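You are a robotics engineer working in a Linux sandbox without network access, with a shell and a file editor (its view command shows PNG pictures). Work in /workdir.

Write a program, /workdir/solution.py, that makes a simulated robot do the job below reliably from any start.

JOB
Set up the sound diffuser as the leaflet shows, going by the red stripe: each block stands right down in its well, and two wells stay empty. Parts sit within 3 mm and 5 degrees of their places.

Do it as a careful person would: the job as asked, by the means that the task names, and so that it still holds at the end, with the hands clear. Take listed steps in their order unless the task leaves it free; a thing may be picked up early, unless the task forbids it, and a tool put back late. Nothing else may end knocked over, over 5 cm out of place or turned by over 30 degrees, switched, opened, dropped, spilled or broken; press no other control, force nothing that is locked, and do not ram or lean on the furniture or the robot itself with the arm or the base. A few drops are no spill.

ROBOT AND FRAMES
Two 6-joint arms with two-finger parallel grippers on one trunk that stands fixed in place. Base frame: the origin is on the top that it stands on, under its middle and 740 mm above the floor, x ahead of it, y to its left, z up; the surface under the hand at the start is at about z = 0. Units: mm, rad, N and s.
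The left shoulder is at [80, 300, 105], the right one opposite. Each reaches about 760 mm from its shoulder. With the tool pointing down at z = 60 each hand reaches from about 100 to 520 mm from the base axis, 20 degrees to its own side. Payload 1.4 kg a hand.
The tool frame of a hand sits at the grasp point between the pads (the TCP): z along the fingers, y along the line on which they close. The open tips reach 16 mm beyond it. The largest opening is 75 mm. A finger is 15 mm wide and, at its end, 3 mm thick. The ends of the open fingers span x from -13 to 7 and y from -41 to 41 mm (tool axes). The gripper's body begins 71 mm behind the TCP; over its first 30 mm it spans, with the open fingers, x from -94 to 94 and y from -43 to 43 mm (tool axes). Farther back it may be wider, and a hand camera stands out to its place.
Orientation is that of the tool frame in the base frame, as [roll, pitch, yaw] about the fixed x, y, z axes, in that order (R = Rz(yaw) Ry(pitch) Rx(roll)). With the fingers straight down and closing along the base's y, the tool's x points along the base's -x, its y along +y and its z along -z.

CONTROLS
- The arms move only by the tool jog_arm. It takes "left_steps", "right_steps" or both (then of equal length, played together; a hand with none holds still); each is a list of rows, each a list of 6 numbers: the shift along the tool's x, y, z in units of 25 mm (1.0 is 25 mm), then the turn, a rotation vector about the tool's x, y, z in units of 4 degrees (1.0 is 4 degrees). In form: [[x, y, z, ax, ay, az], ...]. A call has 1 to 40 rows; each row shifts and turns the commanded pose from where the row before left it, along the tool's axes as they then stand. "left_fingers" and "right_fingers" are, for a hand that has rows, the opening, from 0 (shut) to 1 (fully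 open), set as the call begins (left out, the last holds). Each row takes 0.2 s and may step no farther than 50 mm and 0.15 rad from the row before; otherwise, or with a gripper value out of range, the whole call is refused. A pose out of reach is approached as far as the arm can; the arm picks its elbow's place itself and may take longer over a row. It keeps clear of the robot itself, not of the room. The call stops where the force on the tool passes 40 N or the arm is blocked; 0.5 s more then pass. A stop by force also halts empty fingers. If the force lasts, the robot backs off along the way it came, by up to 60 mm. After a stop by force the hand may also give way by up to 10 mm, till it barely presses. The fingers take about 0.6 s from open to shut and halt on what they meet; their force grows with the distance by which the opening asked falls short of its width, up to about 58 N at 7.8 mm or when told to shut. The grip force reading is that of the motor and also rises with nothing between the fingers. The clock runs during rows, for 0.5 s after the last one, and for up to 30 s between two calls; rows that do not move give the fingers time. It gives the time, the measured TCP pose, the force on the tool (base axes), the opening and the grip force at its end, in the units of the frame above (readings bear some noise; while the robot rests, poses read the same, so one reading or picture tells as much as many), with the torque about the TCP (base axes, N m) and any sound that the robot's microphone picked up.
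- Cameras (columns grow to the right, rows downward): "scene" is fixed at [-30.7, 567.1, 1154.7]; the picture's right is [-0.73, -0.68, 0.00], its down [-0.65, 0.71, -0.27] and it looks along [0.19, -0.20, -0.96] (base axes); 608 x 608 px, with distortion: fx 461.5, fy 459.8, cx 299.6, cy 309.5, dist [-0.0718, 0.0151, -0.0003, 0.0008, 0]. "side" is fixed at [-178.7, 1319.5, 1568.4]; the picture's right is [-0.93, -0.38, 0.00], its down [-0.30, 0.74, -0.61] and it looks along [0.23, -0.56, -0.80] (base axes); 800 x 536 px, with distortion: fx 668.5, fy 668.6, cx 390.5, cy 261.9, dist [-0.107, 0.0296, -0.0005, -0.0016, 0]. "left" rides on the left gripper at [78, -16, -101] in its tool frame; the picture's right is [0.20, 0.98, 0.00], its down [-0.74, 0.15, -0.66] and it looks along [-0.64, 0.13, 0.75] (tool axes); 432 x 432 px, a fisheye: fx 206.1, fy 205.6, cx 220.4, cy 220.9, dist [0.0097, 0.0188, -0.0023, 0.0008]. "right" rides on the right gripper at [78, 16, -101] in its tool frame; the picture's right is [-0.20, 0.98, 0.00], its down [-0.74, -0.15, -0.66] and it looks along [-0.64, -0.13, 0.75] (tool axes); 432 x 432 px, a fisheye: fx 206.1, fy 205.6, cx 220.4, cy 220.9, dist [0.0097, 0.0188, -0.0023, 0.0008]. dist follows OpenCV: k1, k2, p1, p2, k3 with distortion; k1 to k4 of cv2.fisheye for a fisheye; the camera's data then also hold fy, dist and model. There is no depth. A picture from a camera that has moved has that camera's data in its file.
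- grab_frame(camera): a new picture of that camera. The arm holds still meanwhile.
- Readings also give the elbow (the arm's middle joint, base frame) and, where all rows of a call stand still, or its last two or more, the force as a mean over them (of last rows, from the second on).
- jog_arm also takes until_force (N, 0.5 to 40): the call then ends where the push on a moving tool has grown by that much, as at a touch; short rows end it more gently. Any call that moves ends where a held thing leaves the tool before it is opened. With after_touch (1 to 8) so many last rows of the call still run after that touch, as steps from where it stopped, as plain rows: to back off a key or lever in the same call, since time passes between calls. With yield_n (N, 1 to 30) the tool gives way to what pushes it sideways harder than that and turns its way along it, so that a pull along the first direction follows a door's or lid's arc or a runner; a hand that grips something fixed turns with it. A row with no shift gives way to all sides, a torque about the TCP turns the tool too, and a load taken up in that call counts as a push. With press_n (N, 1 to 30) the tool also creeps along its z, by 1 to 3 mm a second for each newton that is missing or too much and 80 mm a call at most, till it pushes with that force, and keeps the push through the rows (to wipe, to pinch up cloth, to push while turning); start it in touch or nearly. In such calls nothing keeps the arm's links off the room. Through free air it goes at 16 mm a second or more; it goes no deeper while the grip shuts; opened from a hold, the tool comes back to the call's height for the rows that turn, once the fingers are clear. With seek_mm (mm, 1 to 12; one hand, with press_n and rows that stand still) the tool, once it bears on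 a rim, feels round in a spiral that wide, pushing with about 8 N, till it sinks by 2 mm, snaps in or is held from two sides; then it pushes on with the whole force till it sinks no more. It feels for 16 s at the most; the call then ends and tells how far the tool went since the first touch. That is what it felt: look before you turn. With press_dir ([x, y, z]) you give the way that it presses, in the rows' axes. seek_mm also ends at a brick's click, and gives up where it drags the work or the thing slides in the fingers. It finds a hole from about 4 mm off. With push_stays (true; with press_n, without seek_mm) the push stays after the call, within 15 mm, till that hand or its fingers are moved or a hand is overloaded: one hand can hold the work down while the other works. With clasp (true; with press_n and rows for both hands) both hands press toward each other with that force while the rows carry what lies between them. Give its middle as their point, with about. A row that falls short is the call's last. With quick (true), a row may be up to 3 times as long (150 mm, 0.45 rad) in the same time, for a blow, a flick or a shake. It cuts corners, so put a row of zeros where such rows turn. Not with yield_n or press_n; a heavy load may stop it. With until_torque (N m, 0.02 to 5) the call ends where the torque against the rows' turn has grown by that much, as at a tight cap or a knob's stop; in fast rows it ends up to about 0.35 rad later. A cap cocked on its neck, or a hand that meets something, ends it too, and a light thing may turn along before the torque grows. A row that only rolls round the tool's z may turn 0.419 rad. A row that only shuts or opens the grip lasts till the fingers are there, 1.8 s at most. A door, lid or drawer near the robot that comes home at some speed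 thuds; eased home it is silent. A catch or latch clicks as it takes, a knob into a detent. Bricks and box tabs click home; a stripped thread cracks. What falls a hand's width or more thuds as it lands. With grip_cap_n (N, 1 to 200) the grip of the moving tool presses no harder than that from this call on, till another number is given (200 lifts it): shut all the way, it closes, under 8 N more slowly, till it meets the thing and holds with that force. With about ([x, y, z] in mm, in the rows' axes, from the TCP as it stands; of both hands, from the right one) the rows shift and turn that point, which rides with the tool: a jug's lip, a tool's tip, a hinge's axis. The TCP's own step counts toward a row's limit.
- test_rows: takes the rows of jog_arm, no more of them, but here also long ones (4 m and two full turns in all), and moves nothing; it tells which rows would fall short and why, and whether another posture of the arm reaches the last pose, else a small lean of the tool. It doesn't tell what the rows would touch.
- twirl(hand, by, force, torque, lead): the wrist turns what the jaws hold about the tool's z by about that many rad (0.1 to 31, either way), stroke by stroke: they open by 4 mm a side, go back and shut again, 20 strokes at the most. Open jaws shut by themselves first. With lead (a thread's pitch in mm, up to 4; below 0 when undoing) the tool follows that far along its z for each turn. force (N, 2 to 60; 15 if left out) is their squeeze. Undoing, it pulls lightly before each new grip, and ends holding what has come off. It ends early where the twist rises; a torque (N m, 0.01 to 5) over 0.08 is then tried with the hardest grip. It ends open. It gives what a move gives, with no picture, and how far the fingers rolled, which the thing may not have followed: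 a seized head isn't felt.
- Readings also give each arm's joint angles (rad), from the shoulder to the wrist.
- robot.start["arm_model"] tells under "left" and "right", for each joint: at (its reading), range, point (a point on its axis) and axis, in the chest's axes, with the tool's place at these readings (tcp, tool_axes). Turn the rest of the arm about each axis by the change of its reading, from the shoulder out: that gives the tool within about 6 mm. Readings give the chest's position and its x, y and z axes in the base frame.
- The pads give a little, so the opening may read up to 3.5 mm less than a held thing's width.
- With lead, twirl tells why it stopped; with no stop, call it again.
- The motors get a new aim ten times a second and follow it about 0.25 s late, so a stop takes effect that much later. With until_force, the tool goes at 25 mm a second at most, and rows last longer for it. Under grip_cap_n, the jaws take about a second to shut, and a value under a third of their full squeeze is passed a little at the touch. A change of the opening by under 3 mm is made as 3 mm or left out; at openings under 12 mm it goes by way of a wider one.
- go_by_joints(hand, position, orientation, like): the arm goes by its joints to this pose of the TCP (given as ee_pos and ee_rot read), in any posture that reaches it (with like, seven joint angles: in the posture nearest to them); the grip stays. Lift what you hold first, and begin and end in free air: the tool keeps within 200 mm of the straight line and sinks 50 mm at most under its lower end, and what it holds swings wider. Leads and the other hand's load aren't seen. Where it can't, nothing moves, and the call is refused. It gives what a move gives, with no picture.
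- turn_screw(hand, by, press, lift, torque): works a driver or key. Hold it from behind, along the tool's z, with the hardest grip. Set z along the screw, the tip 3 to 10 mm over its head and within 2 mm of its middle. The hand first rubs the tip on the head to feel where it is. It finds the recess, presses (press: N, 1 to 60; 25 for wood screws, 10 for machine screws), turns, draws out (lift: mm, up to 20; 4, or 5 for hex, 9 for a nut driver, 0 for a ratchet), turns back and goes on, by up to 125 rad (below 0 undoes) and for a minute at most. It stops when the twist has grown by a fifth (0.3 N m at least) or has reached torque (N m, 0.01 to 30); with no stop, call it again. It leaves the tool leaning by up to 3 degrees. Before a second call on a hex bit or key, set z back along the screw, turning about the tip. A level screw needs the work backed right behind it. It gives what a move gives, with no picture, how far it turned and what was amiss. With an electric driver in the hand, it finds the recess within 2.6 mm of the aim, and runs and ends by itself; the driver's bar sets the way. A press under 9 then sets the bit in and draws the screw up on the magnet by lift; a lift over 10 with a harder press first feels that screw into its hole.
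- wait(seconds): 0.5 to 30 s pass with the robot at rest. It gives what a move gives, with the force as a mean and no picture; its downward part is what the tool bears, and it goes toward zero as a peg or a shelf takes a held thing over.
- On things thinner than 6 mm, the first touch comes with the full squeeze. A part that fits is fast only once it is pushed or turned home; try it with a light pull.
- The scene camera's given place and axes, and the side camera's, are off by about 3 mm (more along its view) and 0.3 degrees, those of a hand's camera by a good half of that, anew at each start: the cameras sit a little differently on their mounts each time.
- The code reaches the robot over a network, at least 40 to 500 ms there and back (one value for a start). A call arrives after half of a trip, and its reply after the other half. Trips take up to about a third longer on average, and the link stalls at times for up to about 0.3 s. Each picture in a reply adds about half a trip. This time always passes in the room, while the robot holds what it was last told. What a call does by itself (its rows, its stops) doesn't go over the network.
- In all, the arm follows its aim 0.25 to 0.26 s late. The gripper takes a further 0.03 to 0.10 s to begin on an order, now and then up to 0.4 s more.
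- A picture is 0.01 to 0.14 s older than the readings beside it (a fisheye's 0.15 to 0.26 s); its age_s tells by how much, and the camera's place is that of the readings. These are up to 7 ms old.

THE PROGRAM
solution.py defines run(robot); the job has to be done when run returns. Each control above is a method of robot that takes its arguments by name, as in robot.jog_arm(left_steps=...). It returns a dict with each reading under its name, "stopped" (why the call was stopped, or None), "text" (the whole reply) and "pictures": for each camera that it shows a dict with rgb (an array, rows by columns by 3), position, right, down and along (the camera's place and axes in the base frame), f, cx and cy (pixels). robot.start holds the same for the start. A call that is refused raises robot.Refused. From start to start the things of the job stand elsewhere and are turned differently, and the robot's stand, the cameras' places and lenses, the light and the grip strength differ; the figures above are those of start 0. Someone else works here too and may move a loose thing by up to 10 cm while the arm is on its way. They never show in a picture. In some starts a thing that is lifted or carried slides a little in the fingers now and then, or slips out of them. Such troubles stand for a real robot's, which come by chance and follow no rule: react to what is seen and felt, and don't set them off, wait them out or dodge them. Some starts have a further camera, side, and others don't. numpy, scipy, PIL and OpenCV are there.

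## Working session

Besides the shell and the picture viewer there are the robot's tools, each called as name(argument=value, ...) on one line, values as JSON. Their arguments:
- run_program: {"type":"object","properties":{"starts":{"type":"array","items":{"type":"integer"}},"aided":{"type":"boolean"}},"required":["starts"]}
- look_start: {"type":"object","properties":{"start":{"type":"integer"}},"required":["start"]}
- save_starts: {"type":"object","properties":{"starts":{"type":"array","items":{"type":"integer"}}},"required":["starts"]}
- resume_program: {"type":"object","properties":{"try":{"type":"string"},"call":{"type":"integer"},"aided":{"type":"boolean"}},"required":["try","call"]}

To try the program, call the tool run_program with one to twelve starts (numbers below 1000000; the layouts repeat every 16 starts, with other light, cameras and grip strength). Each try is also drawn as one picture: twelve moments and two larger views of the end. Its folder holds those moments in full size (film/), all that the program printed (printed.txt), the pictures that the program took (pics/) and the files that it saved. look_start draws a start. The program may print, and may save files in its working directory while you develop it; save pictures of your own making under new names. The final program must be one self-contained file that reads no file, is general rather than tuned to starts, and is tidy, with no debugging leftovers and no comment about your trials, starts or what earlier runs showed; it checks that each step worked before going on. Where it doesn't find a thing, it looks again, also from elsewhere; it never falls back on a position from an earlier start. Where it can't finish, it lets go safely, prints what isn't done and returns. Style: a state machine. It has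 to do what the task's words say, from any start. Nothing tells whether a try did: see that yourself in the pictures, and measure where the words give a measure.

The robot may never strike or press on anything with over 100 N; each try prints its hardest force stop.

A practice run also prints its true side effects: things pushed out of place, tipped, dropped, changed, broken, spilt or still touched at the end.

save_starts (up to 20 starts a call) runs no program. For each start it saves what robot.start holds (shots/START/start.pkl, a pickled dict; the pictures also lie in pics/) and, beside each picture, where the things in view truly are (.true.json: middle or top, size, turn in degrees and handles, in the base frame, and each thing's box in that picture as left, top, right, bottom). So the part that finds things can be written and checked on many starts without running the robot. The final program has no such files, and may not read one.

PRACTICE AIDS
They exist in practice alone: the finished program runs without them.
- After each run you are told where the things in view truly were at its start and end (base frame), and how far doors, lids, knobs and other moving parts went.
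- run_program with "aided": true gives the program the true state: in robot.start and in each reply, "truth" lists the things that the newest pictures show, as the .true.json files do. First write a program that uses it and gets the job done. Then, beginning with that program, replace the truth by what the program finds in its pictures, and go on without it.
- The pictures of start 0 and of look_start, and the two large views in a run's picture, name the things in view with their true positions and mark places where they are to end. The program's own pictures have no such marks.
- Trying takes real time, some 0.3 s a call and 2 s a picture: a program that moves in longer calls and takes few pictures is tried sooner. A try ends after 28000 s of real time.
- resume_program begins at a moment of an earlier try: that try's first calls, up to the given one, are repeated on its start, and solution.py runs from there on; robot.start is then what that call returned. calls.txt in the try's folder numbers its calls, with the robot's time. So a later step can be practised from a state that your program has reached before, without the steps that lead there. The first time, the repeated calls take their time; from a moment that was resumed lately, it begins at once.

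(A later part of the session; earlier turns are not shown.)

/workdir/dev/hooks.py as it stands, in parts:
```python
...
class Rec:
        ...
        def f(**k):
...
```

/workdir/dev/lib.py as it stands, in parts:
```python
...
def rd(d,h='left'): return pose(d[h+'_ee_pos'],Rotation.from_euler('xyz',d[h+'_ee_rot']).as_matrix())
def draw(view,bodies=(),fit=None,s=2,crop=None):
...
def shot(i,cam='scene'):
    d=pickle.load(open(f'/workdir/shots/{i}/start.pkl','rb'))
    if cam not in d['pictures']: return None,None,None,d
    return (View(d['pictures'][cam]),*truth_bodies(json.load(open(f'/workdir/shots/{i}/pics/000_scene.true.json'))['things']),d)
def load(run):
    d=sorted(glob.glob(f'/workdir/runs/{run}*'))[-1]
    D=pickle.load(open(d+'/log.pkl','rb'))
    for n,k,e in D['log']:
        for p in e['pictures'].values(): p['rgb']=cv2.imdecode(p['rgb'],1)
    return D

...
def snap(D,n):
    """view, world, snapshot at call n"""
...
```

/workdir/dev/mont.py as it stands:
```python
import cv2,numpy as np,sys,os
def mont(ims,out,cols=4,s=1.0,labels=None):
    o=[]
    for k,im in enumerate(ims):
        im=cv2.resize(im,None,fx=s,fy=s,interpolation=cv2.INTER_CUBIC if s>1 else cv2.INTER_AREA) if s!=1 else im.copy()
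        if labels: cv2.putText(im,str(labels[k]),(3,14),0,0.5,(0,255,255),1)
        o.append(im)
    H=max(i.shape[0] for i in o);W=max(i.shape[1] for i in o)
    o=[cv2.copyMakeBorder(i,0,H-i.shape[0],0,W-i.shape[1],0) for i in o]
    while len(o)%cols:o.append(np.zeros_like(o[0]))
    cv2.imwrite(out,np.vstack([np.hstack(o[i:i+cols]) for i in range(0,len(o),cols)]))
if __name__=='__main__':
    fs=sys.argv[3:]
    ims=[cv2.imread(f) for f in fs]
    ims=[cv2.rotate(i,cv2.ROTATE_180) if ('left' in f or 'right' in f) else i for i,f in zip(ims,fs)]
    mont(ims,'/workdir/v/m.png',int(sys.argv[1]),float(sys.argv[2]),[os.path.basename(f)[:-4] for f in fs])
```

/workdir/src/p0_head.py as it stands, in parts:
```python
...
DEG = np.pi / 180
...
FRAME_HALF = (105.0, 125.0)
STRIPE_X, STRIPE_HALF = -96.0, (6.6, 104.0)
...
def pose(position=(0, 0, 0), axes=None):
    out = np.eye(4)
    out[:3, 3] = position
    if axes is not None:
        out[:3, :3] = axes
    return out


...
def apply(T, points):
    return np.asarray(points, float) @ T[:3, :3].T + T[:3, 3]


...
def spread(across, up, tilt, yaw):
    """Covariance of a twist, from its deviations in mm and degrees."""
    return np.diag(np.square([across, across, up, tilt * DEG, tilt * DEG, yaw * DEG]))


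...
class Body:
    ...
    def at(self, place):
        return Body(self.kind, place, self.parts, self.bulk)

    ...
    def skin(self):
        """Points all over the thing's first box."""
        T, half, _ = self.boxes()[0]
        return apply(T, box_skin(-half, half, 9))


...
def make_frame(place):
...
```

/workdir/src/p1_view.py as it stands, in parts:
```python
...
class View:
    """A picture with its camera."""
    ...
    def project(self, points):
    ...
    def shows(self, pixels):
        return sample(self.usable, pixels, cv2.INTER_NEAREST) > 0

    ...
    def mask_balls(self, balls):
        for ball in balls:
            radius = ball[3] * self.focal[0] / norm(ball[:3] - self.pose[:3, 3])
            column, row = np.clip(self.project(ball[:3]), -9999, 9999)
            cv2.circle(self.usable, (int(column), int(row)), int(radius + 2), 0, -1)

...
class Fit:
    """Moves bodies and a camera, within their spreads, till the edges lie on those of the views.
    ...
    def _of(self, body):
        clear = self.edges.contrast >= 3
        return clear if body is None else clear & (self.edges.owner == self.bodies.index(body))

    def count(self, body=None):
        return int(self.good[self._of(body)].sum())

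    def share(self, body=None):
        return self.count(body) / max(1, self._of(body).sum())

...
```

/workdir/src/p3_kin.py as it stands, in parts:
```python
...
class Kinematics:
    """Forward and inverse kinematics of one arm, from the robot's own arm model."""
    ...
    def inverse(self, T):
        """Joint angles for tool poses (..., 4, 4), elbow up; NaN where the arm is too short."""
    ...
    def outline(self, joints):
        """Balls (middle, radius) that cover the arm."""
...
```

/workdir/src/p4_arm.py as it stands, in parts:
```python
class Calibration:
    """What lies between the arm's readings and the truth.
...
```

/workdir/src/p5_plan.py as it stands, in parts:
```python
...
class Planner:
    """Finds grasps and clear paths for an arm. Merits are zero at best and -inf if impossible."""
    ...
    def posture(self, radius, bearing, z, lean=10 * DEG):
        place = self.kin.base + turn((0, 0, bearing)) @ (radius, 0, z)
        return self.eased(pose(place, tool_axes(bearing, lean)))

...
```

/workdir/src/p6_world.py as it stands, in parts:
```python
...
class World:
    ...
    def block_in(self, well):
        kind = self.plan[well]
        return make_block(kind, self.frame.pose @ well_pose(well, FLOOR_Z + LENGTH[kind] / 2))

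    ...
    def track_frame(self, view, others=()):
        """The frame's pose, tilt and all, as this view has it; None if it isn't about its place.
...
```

View /workdir/v/a.png

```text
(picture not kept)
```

```bash
cd /workdir; grep -n "APPROACH.*(0, 0)" -A30 runs/021_start23/log.txt | head -36 | cut -c1-190; echo; grep -n "APPROACH.*(0, 0)" -A10 runs/021_start24/log.txt | head -12 | cut -c1-190; echo;  grep -n "APPROACH.*(0, 0)" -A36 runs/021_start28/log.txt | head -38 | cut -c1-190
```

```text
463:APPROACH 328 -> take b(252,-16,64|4,0|1.9) (0, 0) grasp [ 0.  0. 51.] lean 24 head -86 gap [25.]
464-   move 329 t 1006.6 [252.  -15.4 150.6] err [ 0.3  0.9 -1.   0.3 -0.1 -0. ] F [0.4, -0.6, 0.9] w 46.2 
465-   move 330 t 1010.6 [252.2 -16.5 114.7] err [ 0.6 -0.2  0.1  0.1 -0.2  0.1] F [-1.5, 1.4, -0.3] w 46.2 
466-   fingers 0 35.3 60.1 [0.0, 0.23, -0.13]
467-TAKE 331 -> carry 
468-   move 332 t 1020.5 [190.8 332.5 243. ] err [-2.1 -1.3 -1.3 -0.2  0.6  0.2] F [-0.2, 0.3, -1.4] w 35.3 
469-CARRY 332 -> gauge 
470-   load 333 [21.  -0.  46.8] -24.0 -> [20.  -0.9 45.8] -24.3 d 2.3 trust 0.97 66/0.97 66/0.97 66/0.97
471-   aim 333 True [ -2.1  -3.2 108.2] 200/0.72/0.64 [266.6 255.9] -0.4
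472-GAUGE 333 -> align 
473-   move 334 t 1024.7 [201.2 337.5 241. ] err [ 1.3  0.4 -2.2 -0.1 -0.4 -0.1] F [0.4, -0.2, -1.9] w 35.3 
474-   aim 335 True [  1.1  -0.5 106.1] 201/0.74/0.71 [267.  256.2] -0.5
475-   move 336 t 1027.4 [207.5 338.5 212.5] err [ 1.1 -0.5  1.2 -0.1 -0.7 -0.2] F [-0.7, 2.3, 0.1] w 35.3 
476-   move 337 t 1029.2 [208.3 339.  182.5] err [ 2.3 -0.1  0.5 -0.2 -0.8 -0.4] F [0.0, -0.1, -0.2] w 35.3 
477-   move 338 t 1033.0 [207.5 338.9 152.5] err [ 1.8 -0.5 -0.2 -0.2 -0.5 -0.2] F [-0.1, 0.8, -0.5] w 35.3 
478-   aim 339 False [ 2.3 -0.9 17.5] 99/0.33/0.41 [267.  256.2] -0.5
479-ALIGN 339 -> carry 
480-   move 340 t 1038.2 [195.3 336.4 242.5] err [-0.8 -0.1 -0.7 -0.3 -0.2 -0.3] F [0.1, 0.0, -1.2] w 35.3 
481-CARRY 340 -> gauge 
482-   load 341 [20.  -0.9 45.8] -24.3 -> [20.  -0.9 45.8] -24.1 d 0.3 trust 0.94 64/0.94 63/0.93 63/0.93
483-   aim 341 True [ -0.   -0.5 109.3] 204/0.78/0.70 [266.6 255.8] -0.5
484-GAUGE 341 -> align 
485-   move 342 t 1041.3 [208.5 339.7 216.3] err [ 0.5  1.   2.  -0.1 -0.6 -0.4] F [-0.4, -1.0, 0.8] w 35.3 
486-   move 343 t 1043.3 [210.2 338.7 181.5] err [ 2.3 -0.1  1.4 -0.1 -0.6 -0.3] F [0.3, 0.8, -0.4] w 35.3 
487-   move 344 t 1047.0 [210.6 338.7 152.4] err [ 2.7 -0.3  0.7 -0.1 -0.3 -0.3] F [1.6, 0.4, -0.3] w 35.3 
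488-   aim 345 False [ 2.9 -0.5 18.3] 107/0.36/0.44 [266.6 255.8] -0.5
489-ALIGN 345 -> carry 
490-   move 346 t 1052.0 [187.4 335.  240. ] err [-1.8 -0.2 -2.9 -0.4  0.3  0. ] F [0.2, -0.8, -1.6] w 35.3 
491-CARRY 346 -> gauge 
492-   load 347 [20.  -0.9 45.8] -24.1 -> [20.  -0.8 45.7] -24.3 d 0.3 trust 0.99 67/0.99 67/0.99 67/0.99
493-   aim 347 True [ -2.6  -1.  107.3] 186/0.70/0.68 [266.7 255.6] -0.5
--
554:APPROACH 384 -> take b(251,663,63|4,0|1.6) (0, 0) grasp [ 0.  0. 45.] lean 28 head 94 gap [25.]
555-   move 385 t 1150.4 [252.5 663.9 146.7] err [ 0.8  1.1  1.4  0.2 -0.3 -0.2] F [-0.1, -0.6, -0.3] w 46.2 
556-   move 386 t 1152.0 [252.7 662.8 124.8] err [ 0.8 -0.5  0.1 -0.1 -0.3 -0.1] F [-1.3, -2.4, -1.1] w 46.2 
557-   move 387 t 1155.5 [252.  664.  110.7] err [ 0.5  1.2  2.5  0.3 -0.4 -0.2] F [1.5, 1.1, 1.7] w 46.2 

486:APPROACH 345 -> take b(254,-17,64|3,0|1.8) (0, 0) grasp [ 0.  0. 45.] lean 28 head -87 gap [25.]
487-   move 346 t 1021.7 [255.2 -16.7 145.8] err [ 1.5 -0.1  0.3  0.1 -0.4  0.1] F [-0.6, 0.5, -0.7] w 46.3 
488-   move 347 t 1025.5 [253.5 -15.9 109.4] err [-0.2  0.6  0.9  0.1 -0.3  0. ] F [-0.8, 1.1, -0.9] w 46.3 
489-   fingers 0 35.3 57.3 [-1.14, 1.16, 0.2]
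490-TAKE 348 -> carry 
491-CARRY 348 -> find_frame 
492-   move 350 t 1037.0 [296.2 248.7 264.5] err [-0.4 -0.  -0.5  0.2  0.3 -0. ] F [0.3, 0.6, -0.6] w 35.3 
493-   move 352 t 1044.2 [200.4 159.5 264.3] err [-1.   0.9 -0.8  0.6  0.4 -0.2] F [0.0, 0.4, -0.9] w 35.3 
494-   move 355 t 1053.1 [113.  492.  264.4] err [ 1.3 -1.  -0.7 -0.6 -0.1  0.1] F [-0.8, 1.0, 0.4] w 35.3 
495-   move 358 t 1062.7 [340.9 300.  264.9] err [ 1.   0.1 -0.1 -0.1  0.2 -0.2] F [1.0, 0.7, -0.5] w 35.3 
496-   move 360 t 1070.6 [508.7 299.8 267.3] err [-1.2 -0.1  2.2 -0.1 -0.  -0.1] F [-4.7, 0.2, -4.1] w 35.3 

458:APPROACH 317 -> take b(252,-10,64|4,0|1.9) (0, 0) grasp [ 0.  0. 51.] lean 24 head -86 gap [25.]
459-   move 318 t 1053.5 [252.2  -9.4 151.3] err [-0.3  0.7 -0.4  0.1 -0.1  0. ] F [-0.1, 0.2, -0.1] w 46.4 
460-   move 319 t 1057.7 [252.8 -10.  115. ] err [ 0.4  0.2  0.4 -0.1 -0.3  0.2] F [0.2, 0.1, -1.2] w 46.4 
461-   fingers 0 35.5 51.0 [0.14, 0.15, 0.15]
462-TAKE 320 -> carry 
463-   move 321 t 1067.8 [189.4 341.8 244. ] err [ 0.3 -0.2 -0.5 -0.   0.5 -0. ] F [1.4, -1.6, -0.6] w 35.5 
464-CARRY 321 -> gauge 
465-   load 322 [20.8 -0.  47. ] -24.1 -> [20.4 -0.1 46.4] -24.2 d 1.0 trust 0.83 55/0.83 54/0.83 54/0.83
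466-   aim 322 False [ -1.   -0.6 108.5] 198/0.86/0.68 [264.5 263.7] -0.4
467-GAUGE 322 -> find_frame 
468-FIND_FRAME 323 -> carry 
469-   move 324 t 1075.4 [170.9 341.  240.9] err [-1.3 -0.7 -1.4 -0.3  0.3  0.3] F [-0.4, -0.6, -2.0] w 35.5 
470-CARRY 324 -> gauge 
471-   load 325 [20.8 -0.  47. ] -24.1 -> [20.4 -0.2 46.3] -24.3 d 1.1 trust 0.89 59/0.89 59/0.89 59/0.89
472-   aim 325 True [ -2.9  -0.8 108.9] 147/0.60/0.57 [250.6 262.1] -5.5
473-GAUGE 325 -> align 
474-   move 326 t 1080.2 [185.7 345.4 240.7] err [ 1.7  0.3 -2.5 -0.1 -0.2 -0.3] F [0.3, -1.7, 0.1] w 35.5 
475-   aim 327 True [  1.3  -0.6 107.4] 221/0.79/0.65 [251.5 262.6] -5.4
476-   move 328 t 1083.4 [201.3 349.2 213. ] err [ 2.4 -0.8  1.   0.1 -0.6 -0.7] F [1.4, 1.0, 0.9] w 35.5 
477-   move 329 t 1085.3 [200.  350.  183.2] err [ 1.6 -0.2  0.9  0.1 -0.7 -0.7] F [1.0, 0.3, 1.5] w 35.5 
478-   move 330 t 1089.3 [200.9 350.6 152.3] err [ 2.9  0.1 -0.2  0.1 -0.4 -0.5] F [0.1, -0.3, -0.7] w 35.5 
479-   aim 331 False [ 3.6  0.2 17.9] 105/0.34/0.42 [251.5 262.6] -5.4
480-ALIGN 331 -> carry 
481-   move 332 t 1094.8 [179.5 342.2 241.9] err [-0.6 -1.  -0.7 -0.2 -0.1 -0.2] F [-0.8, 0.5, -1.8] w 35.5 
482-CARRY 332 -> gauge 
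483-   load 333 [20.4 -0.2 46.3] -24.3 -> [20.5 -0.1 46.1] -24.2 d 0.4 trust 0.89 59/0.89 58/0.89 58/0.89
484-   aim 333 True [ -0.4  -1.2 109.6] 180/0.71/0.61 [250.9 261.8] -5.6
485-GAUGE 333 -> align 
486-   move 334 t 1098.5 [200.4 349.5 216.1] err [ 0.6  1.1  1.1  0.1 -0.3 -0.4] F [0.7, -0.9, -0.5] w 35.5 
487-   move 335 t 1100.6 [201.2 349.2 182.9] err [ 1.2  0.2  2.3 -0.  -0.7 -0.5] F [0.1, 1.1, 1.1] w 35.5 
488-   move 336 t 1104.5 [202.3 350.1 153.4] err [ 2.1  0.8  1.4  0.2 -0.3 -0.1] F [2.1, -0.1, 0.7] w 35.5 
489-   aim 337 False [ 2.5  0.8 19.5] 111/0.35/0.42 [250.9 261.8] -5.6
490-ALIGN 337 -> carry 
491-   move 338 t 1110.0 [170.2 340.3 241. ] err [-0.8 -0.5 -0.3  0.  -0.2 -0.3] F [-0.8, 0.4, -0.3] w 35.5 
492-CARRY 338 -> gauge 
493-   load 339 [20.5 -0.1 46.1] -24.2 -> [20.5 -0.1 46.2] -24.2 d 0.2 trust 0.98 64/0.98 64/0.98 64/0.98
494-   aim 339 True [ -0.4  -0.9 109.7] 180/0.73/0.61 [250.6 261.5] -5.6
--
```

```bash
cd /workdir && cat > dev/t34.py <<'E'
exec(open('/workdir/dev/lib.py').read())
ims=[];FITS=[]
_i=Fit.__init__
def init(self,*a,**k): _i(self,*a,**k);FITS.append(self)
Fit.__init__=init
for a in sys.argv[1:]:
    r,n=a.split(':');D=load(r)
    v,w,s=snap(D,int(n));L=[s['held'].at(s['tool']@s['held'].pose)] if s['held'] else []
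    ok=w.track_frame(v,L);f=FITS[-1];print(a,ok is not None,f.count(),f.share(),v.light)
    ims.append(draw(v,fit=f))
cv2.imwrite('/workdir/v/a.png',np.hstack(ims))
E
python3 dev/t34.py 021_start23:339 021_start28:331; grep -h "   aim" runs/0{18,19,20,21}*/log.txt | grep True | sed 's/.*\] \([0-9]*\/[0-9.]*\/[0-9.]*\) .*/\1/' | awk -F/ 'NF==3{print int($3*20)/20}' | sort -n | uniq -c | tr '\n' ';'
```

```text
021_start23:339 False 259 0.4078740157480315 [1.03 1.   0.99]
021_start28:331 False 262 0.4171974522292994 [1.2  1.17 1.17]
      7 0.5;     22 0.55;     35 0.6;     53 0.65;    138 0.7;    231 0.75;    241 0.8;    115 0.85;      5 0.9;
```

View /workdir/v/a.png

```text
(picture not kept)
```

```bash
cd /workdir && cat > dev/t35.py <<'E'
exec(open('/workdir/dev/lib.py').read())
ims=[]
for r in sys.argv[1:]:
    D=load(r);st=D['start'];kin=Kinematics(st,'left')
    for n in (4,6):
        v=View(D['log'][n-1][2]['pictures']['scene']);q=kin.inverse(rd(D['log'][n-2][2]))
        v.mask_balls(kin.outline(q));c=v.project((150,300,200)).astype(int)
        im=cv2.copyMakeBorder(draw(v,s=1),300,300,300,300,0);ims.append(im[c[1]+80:c[1]+520,c[0]+80:c[0]+520])
    print(r,v.pose[:3,3])
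cv2.imwrite('/workdir/v/a.png',np.vstack([np.hstack(ims[0::2]),np.hstack(ims[1::2])]))
E
python3 dev/t35.py 021_start26 021_start27 020_start21 021_start24
```

```text
021_start26 [-183.1  369.7 1111.3]
021_start27 [-109.5  147.6 1173.5]
020_start21 [-227.5  162.5 1502.4]
021_start24 [-146.6  223.4 1143.8]
```

View /workdir/v/a.png

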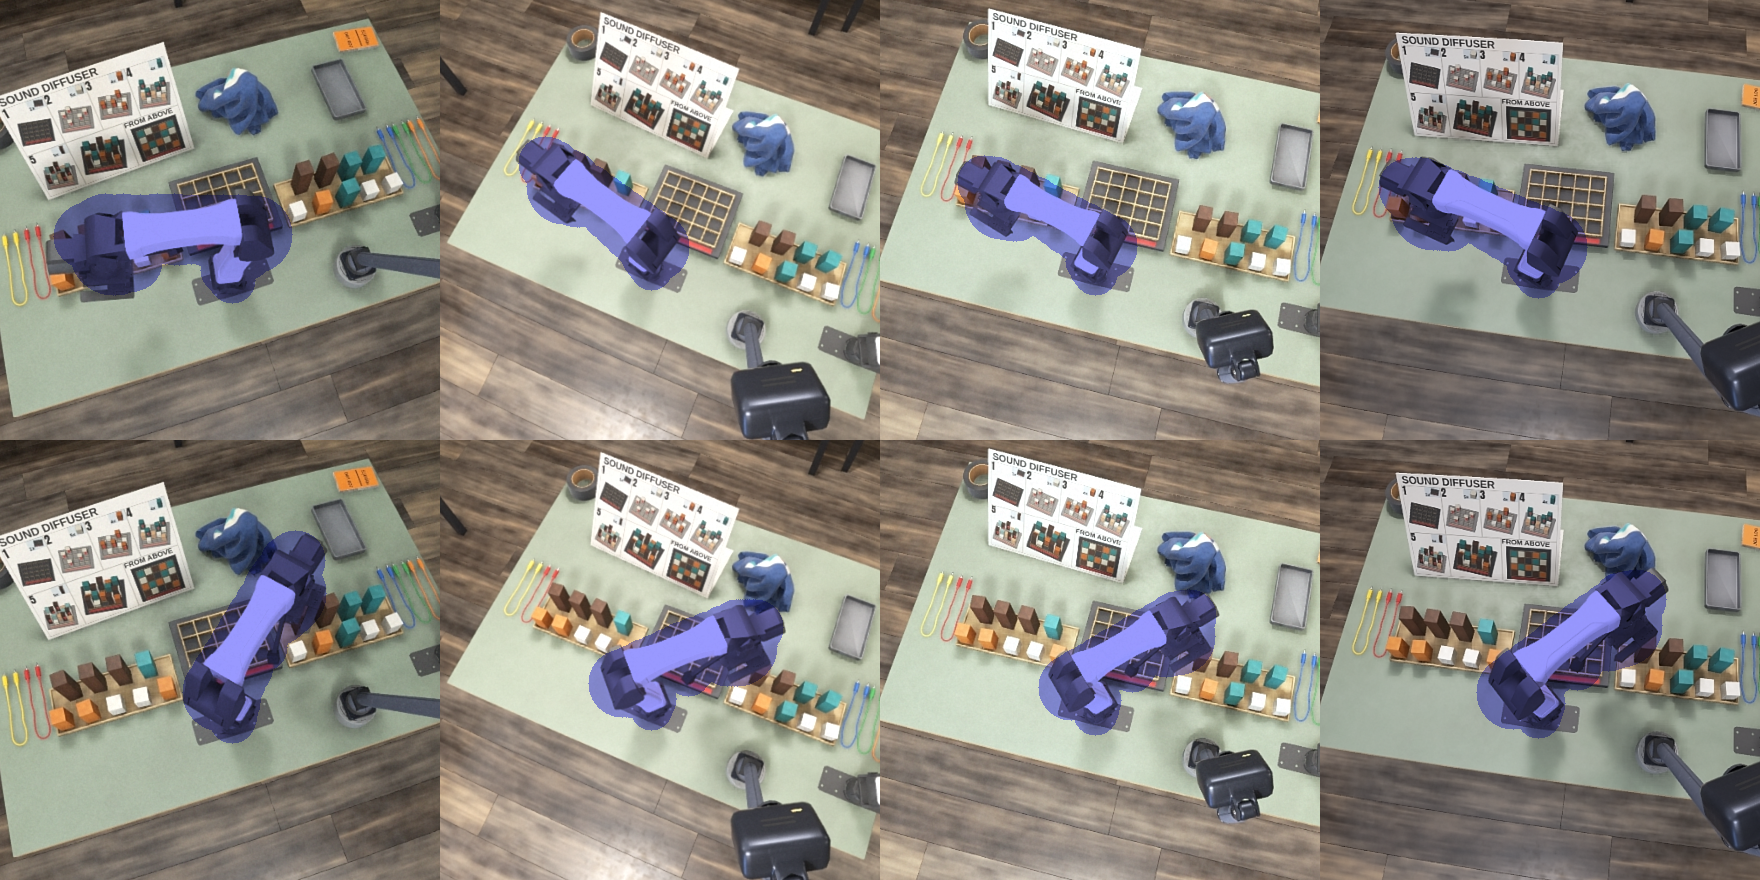

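```bash
cd /workdir && cat > dev/t36.py <<'E'
exec(open('/workdir/dev/lib.py').read())
S=[shot(i) for i in range(56)]
print(np.percentile([s[0].pose[:3,3] for s in S],[0,10,50,90,100],axis=0))
for P in ([(200,75),(200,-45)],[(350,75),(350,-45)],[(350,90),(350,-60)],[(400,90),(400,-70)],[(400,100),(400,-60)],[(400,110),(400,-60)],[(350,110),(350,-50)],[(450,100),(450,-75)]):
    R=[]
    for v,fr,bl,d in S:
        kin=Kinematics(d,'left');pl=Planner(Calibration(kin,View(d['pictures']['left']).pose));U=0
        for r,b in P:
            v.usable[:]=1;v.mask_balls(kin.outline(pl.posture(r,b*DEG,200)));U=U|v.usable
        v.usable=U
        st=apply(fr.pose,[(STRIPE_X,y,24) for y in range(-100,101,10)]);g=apply(fr.pose,[(x,y,30) for x in range(-100,101,10) for y in range(-120,121,10)])
        R.append([v.shows(v.project(p)).mean() for p in (st,g)]+[sum(v.shows(v.project(b.skin())).mean()<0.8 for b in bl)])
    R=np.array(R);print(P,'stripe',np.percentile(R[:,0],[0,10,50]),'frame',np.percentile(R[:,1],[0,10,50]),'blocks hidden',R[:,2].sum())
E
python3 dev/t36.py
```

```text
[[-343.7  -214.   1111.3 ]
 [-247.45   17.2  1138.5 ]
 [ -67.5   226.1  1190.85]
 [ 335.4   504.95 1511.6 ]
 [ 457.5   576.6  1545.  ]]
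[(200, 75), (200, -45)] stripe [0.   0.05 0.38] frame [0.51 0.66 0.86] blocks hidden 38.0
[(350, 75), (350, -45)] stripe [0.81 0.86 1.  ] frame [0.98 0.99 1.  ] blocks hidden 0.0
[(350, 90), (350, -60)] stripe [0.95 1.   1.  ] frame [1. 1. 1.] blocks hidden 0.0
[(400, 90), (400, -70)] stripe [1. 1. 1.] frame [1. 1. 1.] blocks hidden 0.0
[(400, 100), (400, -60)] stripe [1. 1. 1.] frame [1. 1. 1.] blocks hidden 0.0
[(400, 110), (400, -60)] stripe [1. 1. 1.] frame [1. 1. 1.] blocks hidden 0.0
[(350, 110), (350, -50)] stripe [0.95 1.   1.  ] frame [1. 1. 1.] blocks hidden 0.0
[(450, 100), (450, -75)] stripe [1. 1. 1.] frame [1. 1. 1.] blocks hidden 0.0
```

```bash
cd /workdir && cat > dev/t37.py <<'E'
exec(open('/workdir/dev/lib.py').read())
D=load('021_start27')
ns=[s['n'] for s in D['snaps'] if 'align' in s['by'] and s['well'] in ((0,1),)]
v,w,s=snap(D,ns[0]);w.track_frame(v,[s['held'].at(s['tool']@s['held'].pose)])
crop=(190,250,370,410)
cv2.imwrite('/workdir/v/a.png',np.hstack([draw(v,s=5,crop=crop),draw(v,[w.frame],s=5,crop=crop)]))
E
python3 dev/t37.py
```

```text
(no output)
```

View /workdir/v/a.png

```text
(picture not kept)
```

```bash
cd /workdir && cat > dev/t38.py <<'E'
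exec(open('/workdir/dev/lib.py').read())
V=[]
for r in ('021_start27','021_start24','020_start20','021_start28'):
    D=load(r)
    for s in D['snaps']:
        if s['whole']: D['tab',s['n']]=None
    ns=[s['n'] for s in D['snaps'] if 'align' in s['by'] and len(s['seated'])<14 and s['well'][0]<2][::3][:4]+[s['n'] for s in D['snaps'] if 'release' in s['by']][:2]
    for n in ns:
        v,w,s=snap(D,n);L=[s['held'].at(s['tool']@s['held'].pose)] if s['held'] else [w.block_in(s['well'])]
        if w.track_frame(v,L) is not None: V.append((v,v.pose.copy(),w,L))
print(len(V))
names='PITCH WALL PLATE_Z RIM_Z fx fy STRIPE_X sx sy'.split()
def score(p):
    global PITCH,WALL,PLATE_Z,RIM_Z,FRAME_HALF,STRIPE_X,STRIPE_HALF
    PITCH,WALL,PLATE_Z,RIM_Z=p[:4];FRAME_HALF=tuple(p[4:6]);STRIPE_X=p[6];STRIPE_HALF=tuple(p[7:9]);o=[]
    for v,P,w,L in V:
        v.pose=P;w.frame=make_frame(w.frame.pose)
        f=Fit([v],[(w.frame,None)]+[(w.block_in(x),spread(.5,.3,.3,1)) for x in w.seated],L+w.trays+w.loose,(3,),0,camera=spread(2.5,1.5,.4,.7))
        o.append(np.mean((f.good*np.exp(-f.error**2))[f._of(None)]))
    return np.mean(o)
import multiprocessing as mp
p=np.array([41.2,3.7,24,39,105,125,-96,6.6,104]);step=np.array([.1,.4,.6,.5,.6,.6,.4,.4,1.])
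best=score(p);print(best)
with mp.Pool(2) as pool:
    for it in range(7):
        for k in range(9):
            c=[p+g*step[k]*np.eye(9)[k] for g in (-1,1)];s=pool.map(score,c)
            if max(s)>best: best=max(s);p=c[int(np.argmax(s))]
        print(best,dict(zip(names,p.round(2).tolist())),flush=True)
E
timeout 560 python3 dev/t38.py; sed -i 's/crop=(190,250,370,410)/crop=(170,20,350,180)/' dev/t37.py; python3 dev/t37.py
```

```text
23
0.6865569540397055
0.7197340021642858 {'PITCH': 41.1, 'WALL': 4.1, 'PLATE_Z': 24.0, 'RIM_Z': 39.5, 'fx': 105.6, 'fy': 125.0, 'STRIPE_X': -96.0, 'sx': 6.6, 'sy': 103.0}
0.7247579947315137 {'PITCH': 41.2, 'WALL': 4.5, 'PLATE_Z': 24.0, 'RIM_Z': 39.5, 'fx': 105.6, 'fy': 125.0, 'STRIPE_X': -96.0, 'sx': 6.6, 'sy': 102.0}
0.725896056239294 {'PITCH': 41.2, 'WALL': 4.5, 'PLATE_Z': 24.0, 'RIM_Z': 39.5, 'fx': 105.6, 'fy': 125.0, 'STRIPE_X': -96.0, 'sx': 6.6, 'sy': 101.0}
0.725896056239294 {'PITCH': 41.2, 'WALL': 4.5, 'PLATE_Z': 24.0, 'RIM_Z': 39.5, 'fx': 105.6, 'fy': 125.0, 'STRIPE_X': -96.0, 'sx': 6.6, 'sy': 101.0}
0.725896056239294 {'PITCH': 41.2, 'WALL': 4.5, 'PLATE_Z': 24.0, 'RIM_Z': 39.5, 'fx': 105.6, 'fy': 125.0, 'STRIPE_X': -96.0, 'sx': 6.6, 'sy': 101.0}
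0.725896056239294 {'PITCH': 41.2, 'WALL': 4.5, 'PLATE_Z': 24.0, 'RIM_Z': 39.5, 'fx': 105.6, 'fy': 125.0, 'STRIPE_X': -96.0, 'sx': 6.6, 'sy': 101.0}
0.725896056239294 {'PITCH': 41.2, 'WALL': 4.5, 'PLATE_Z': 24.0, 'RIM_Z': 39.5, 'fx': 105.6, 'fy': 125.0, 'STRIPE_X': -96.0, 'sx': 6.6, 'sy': 101.0}
```

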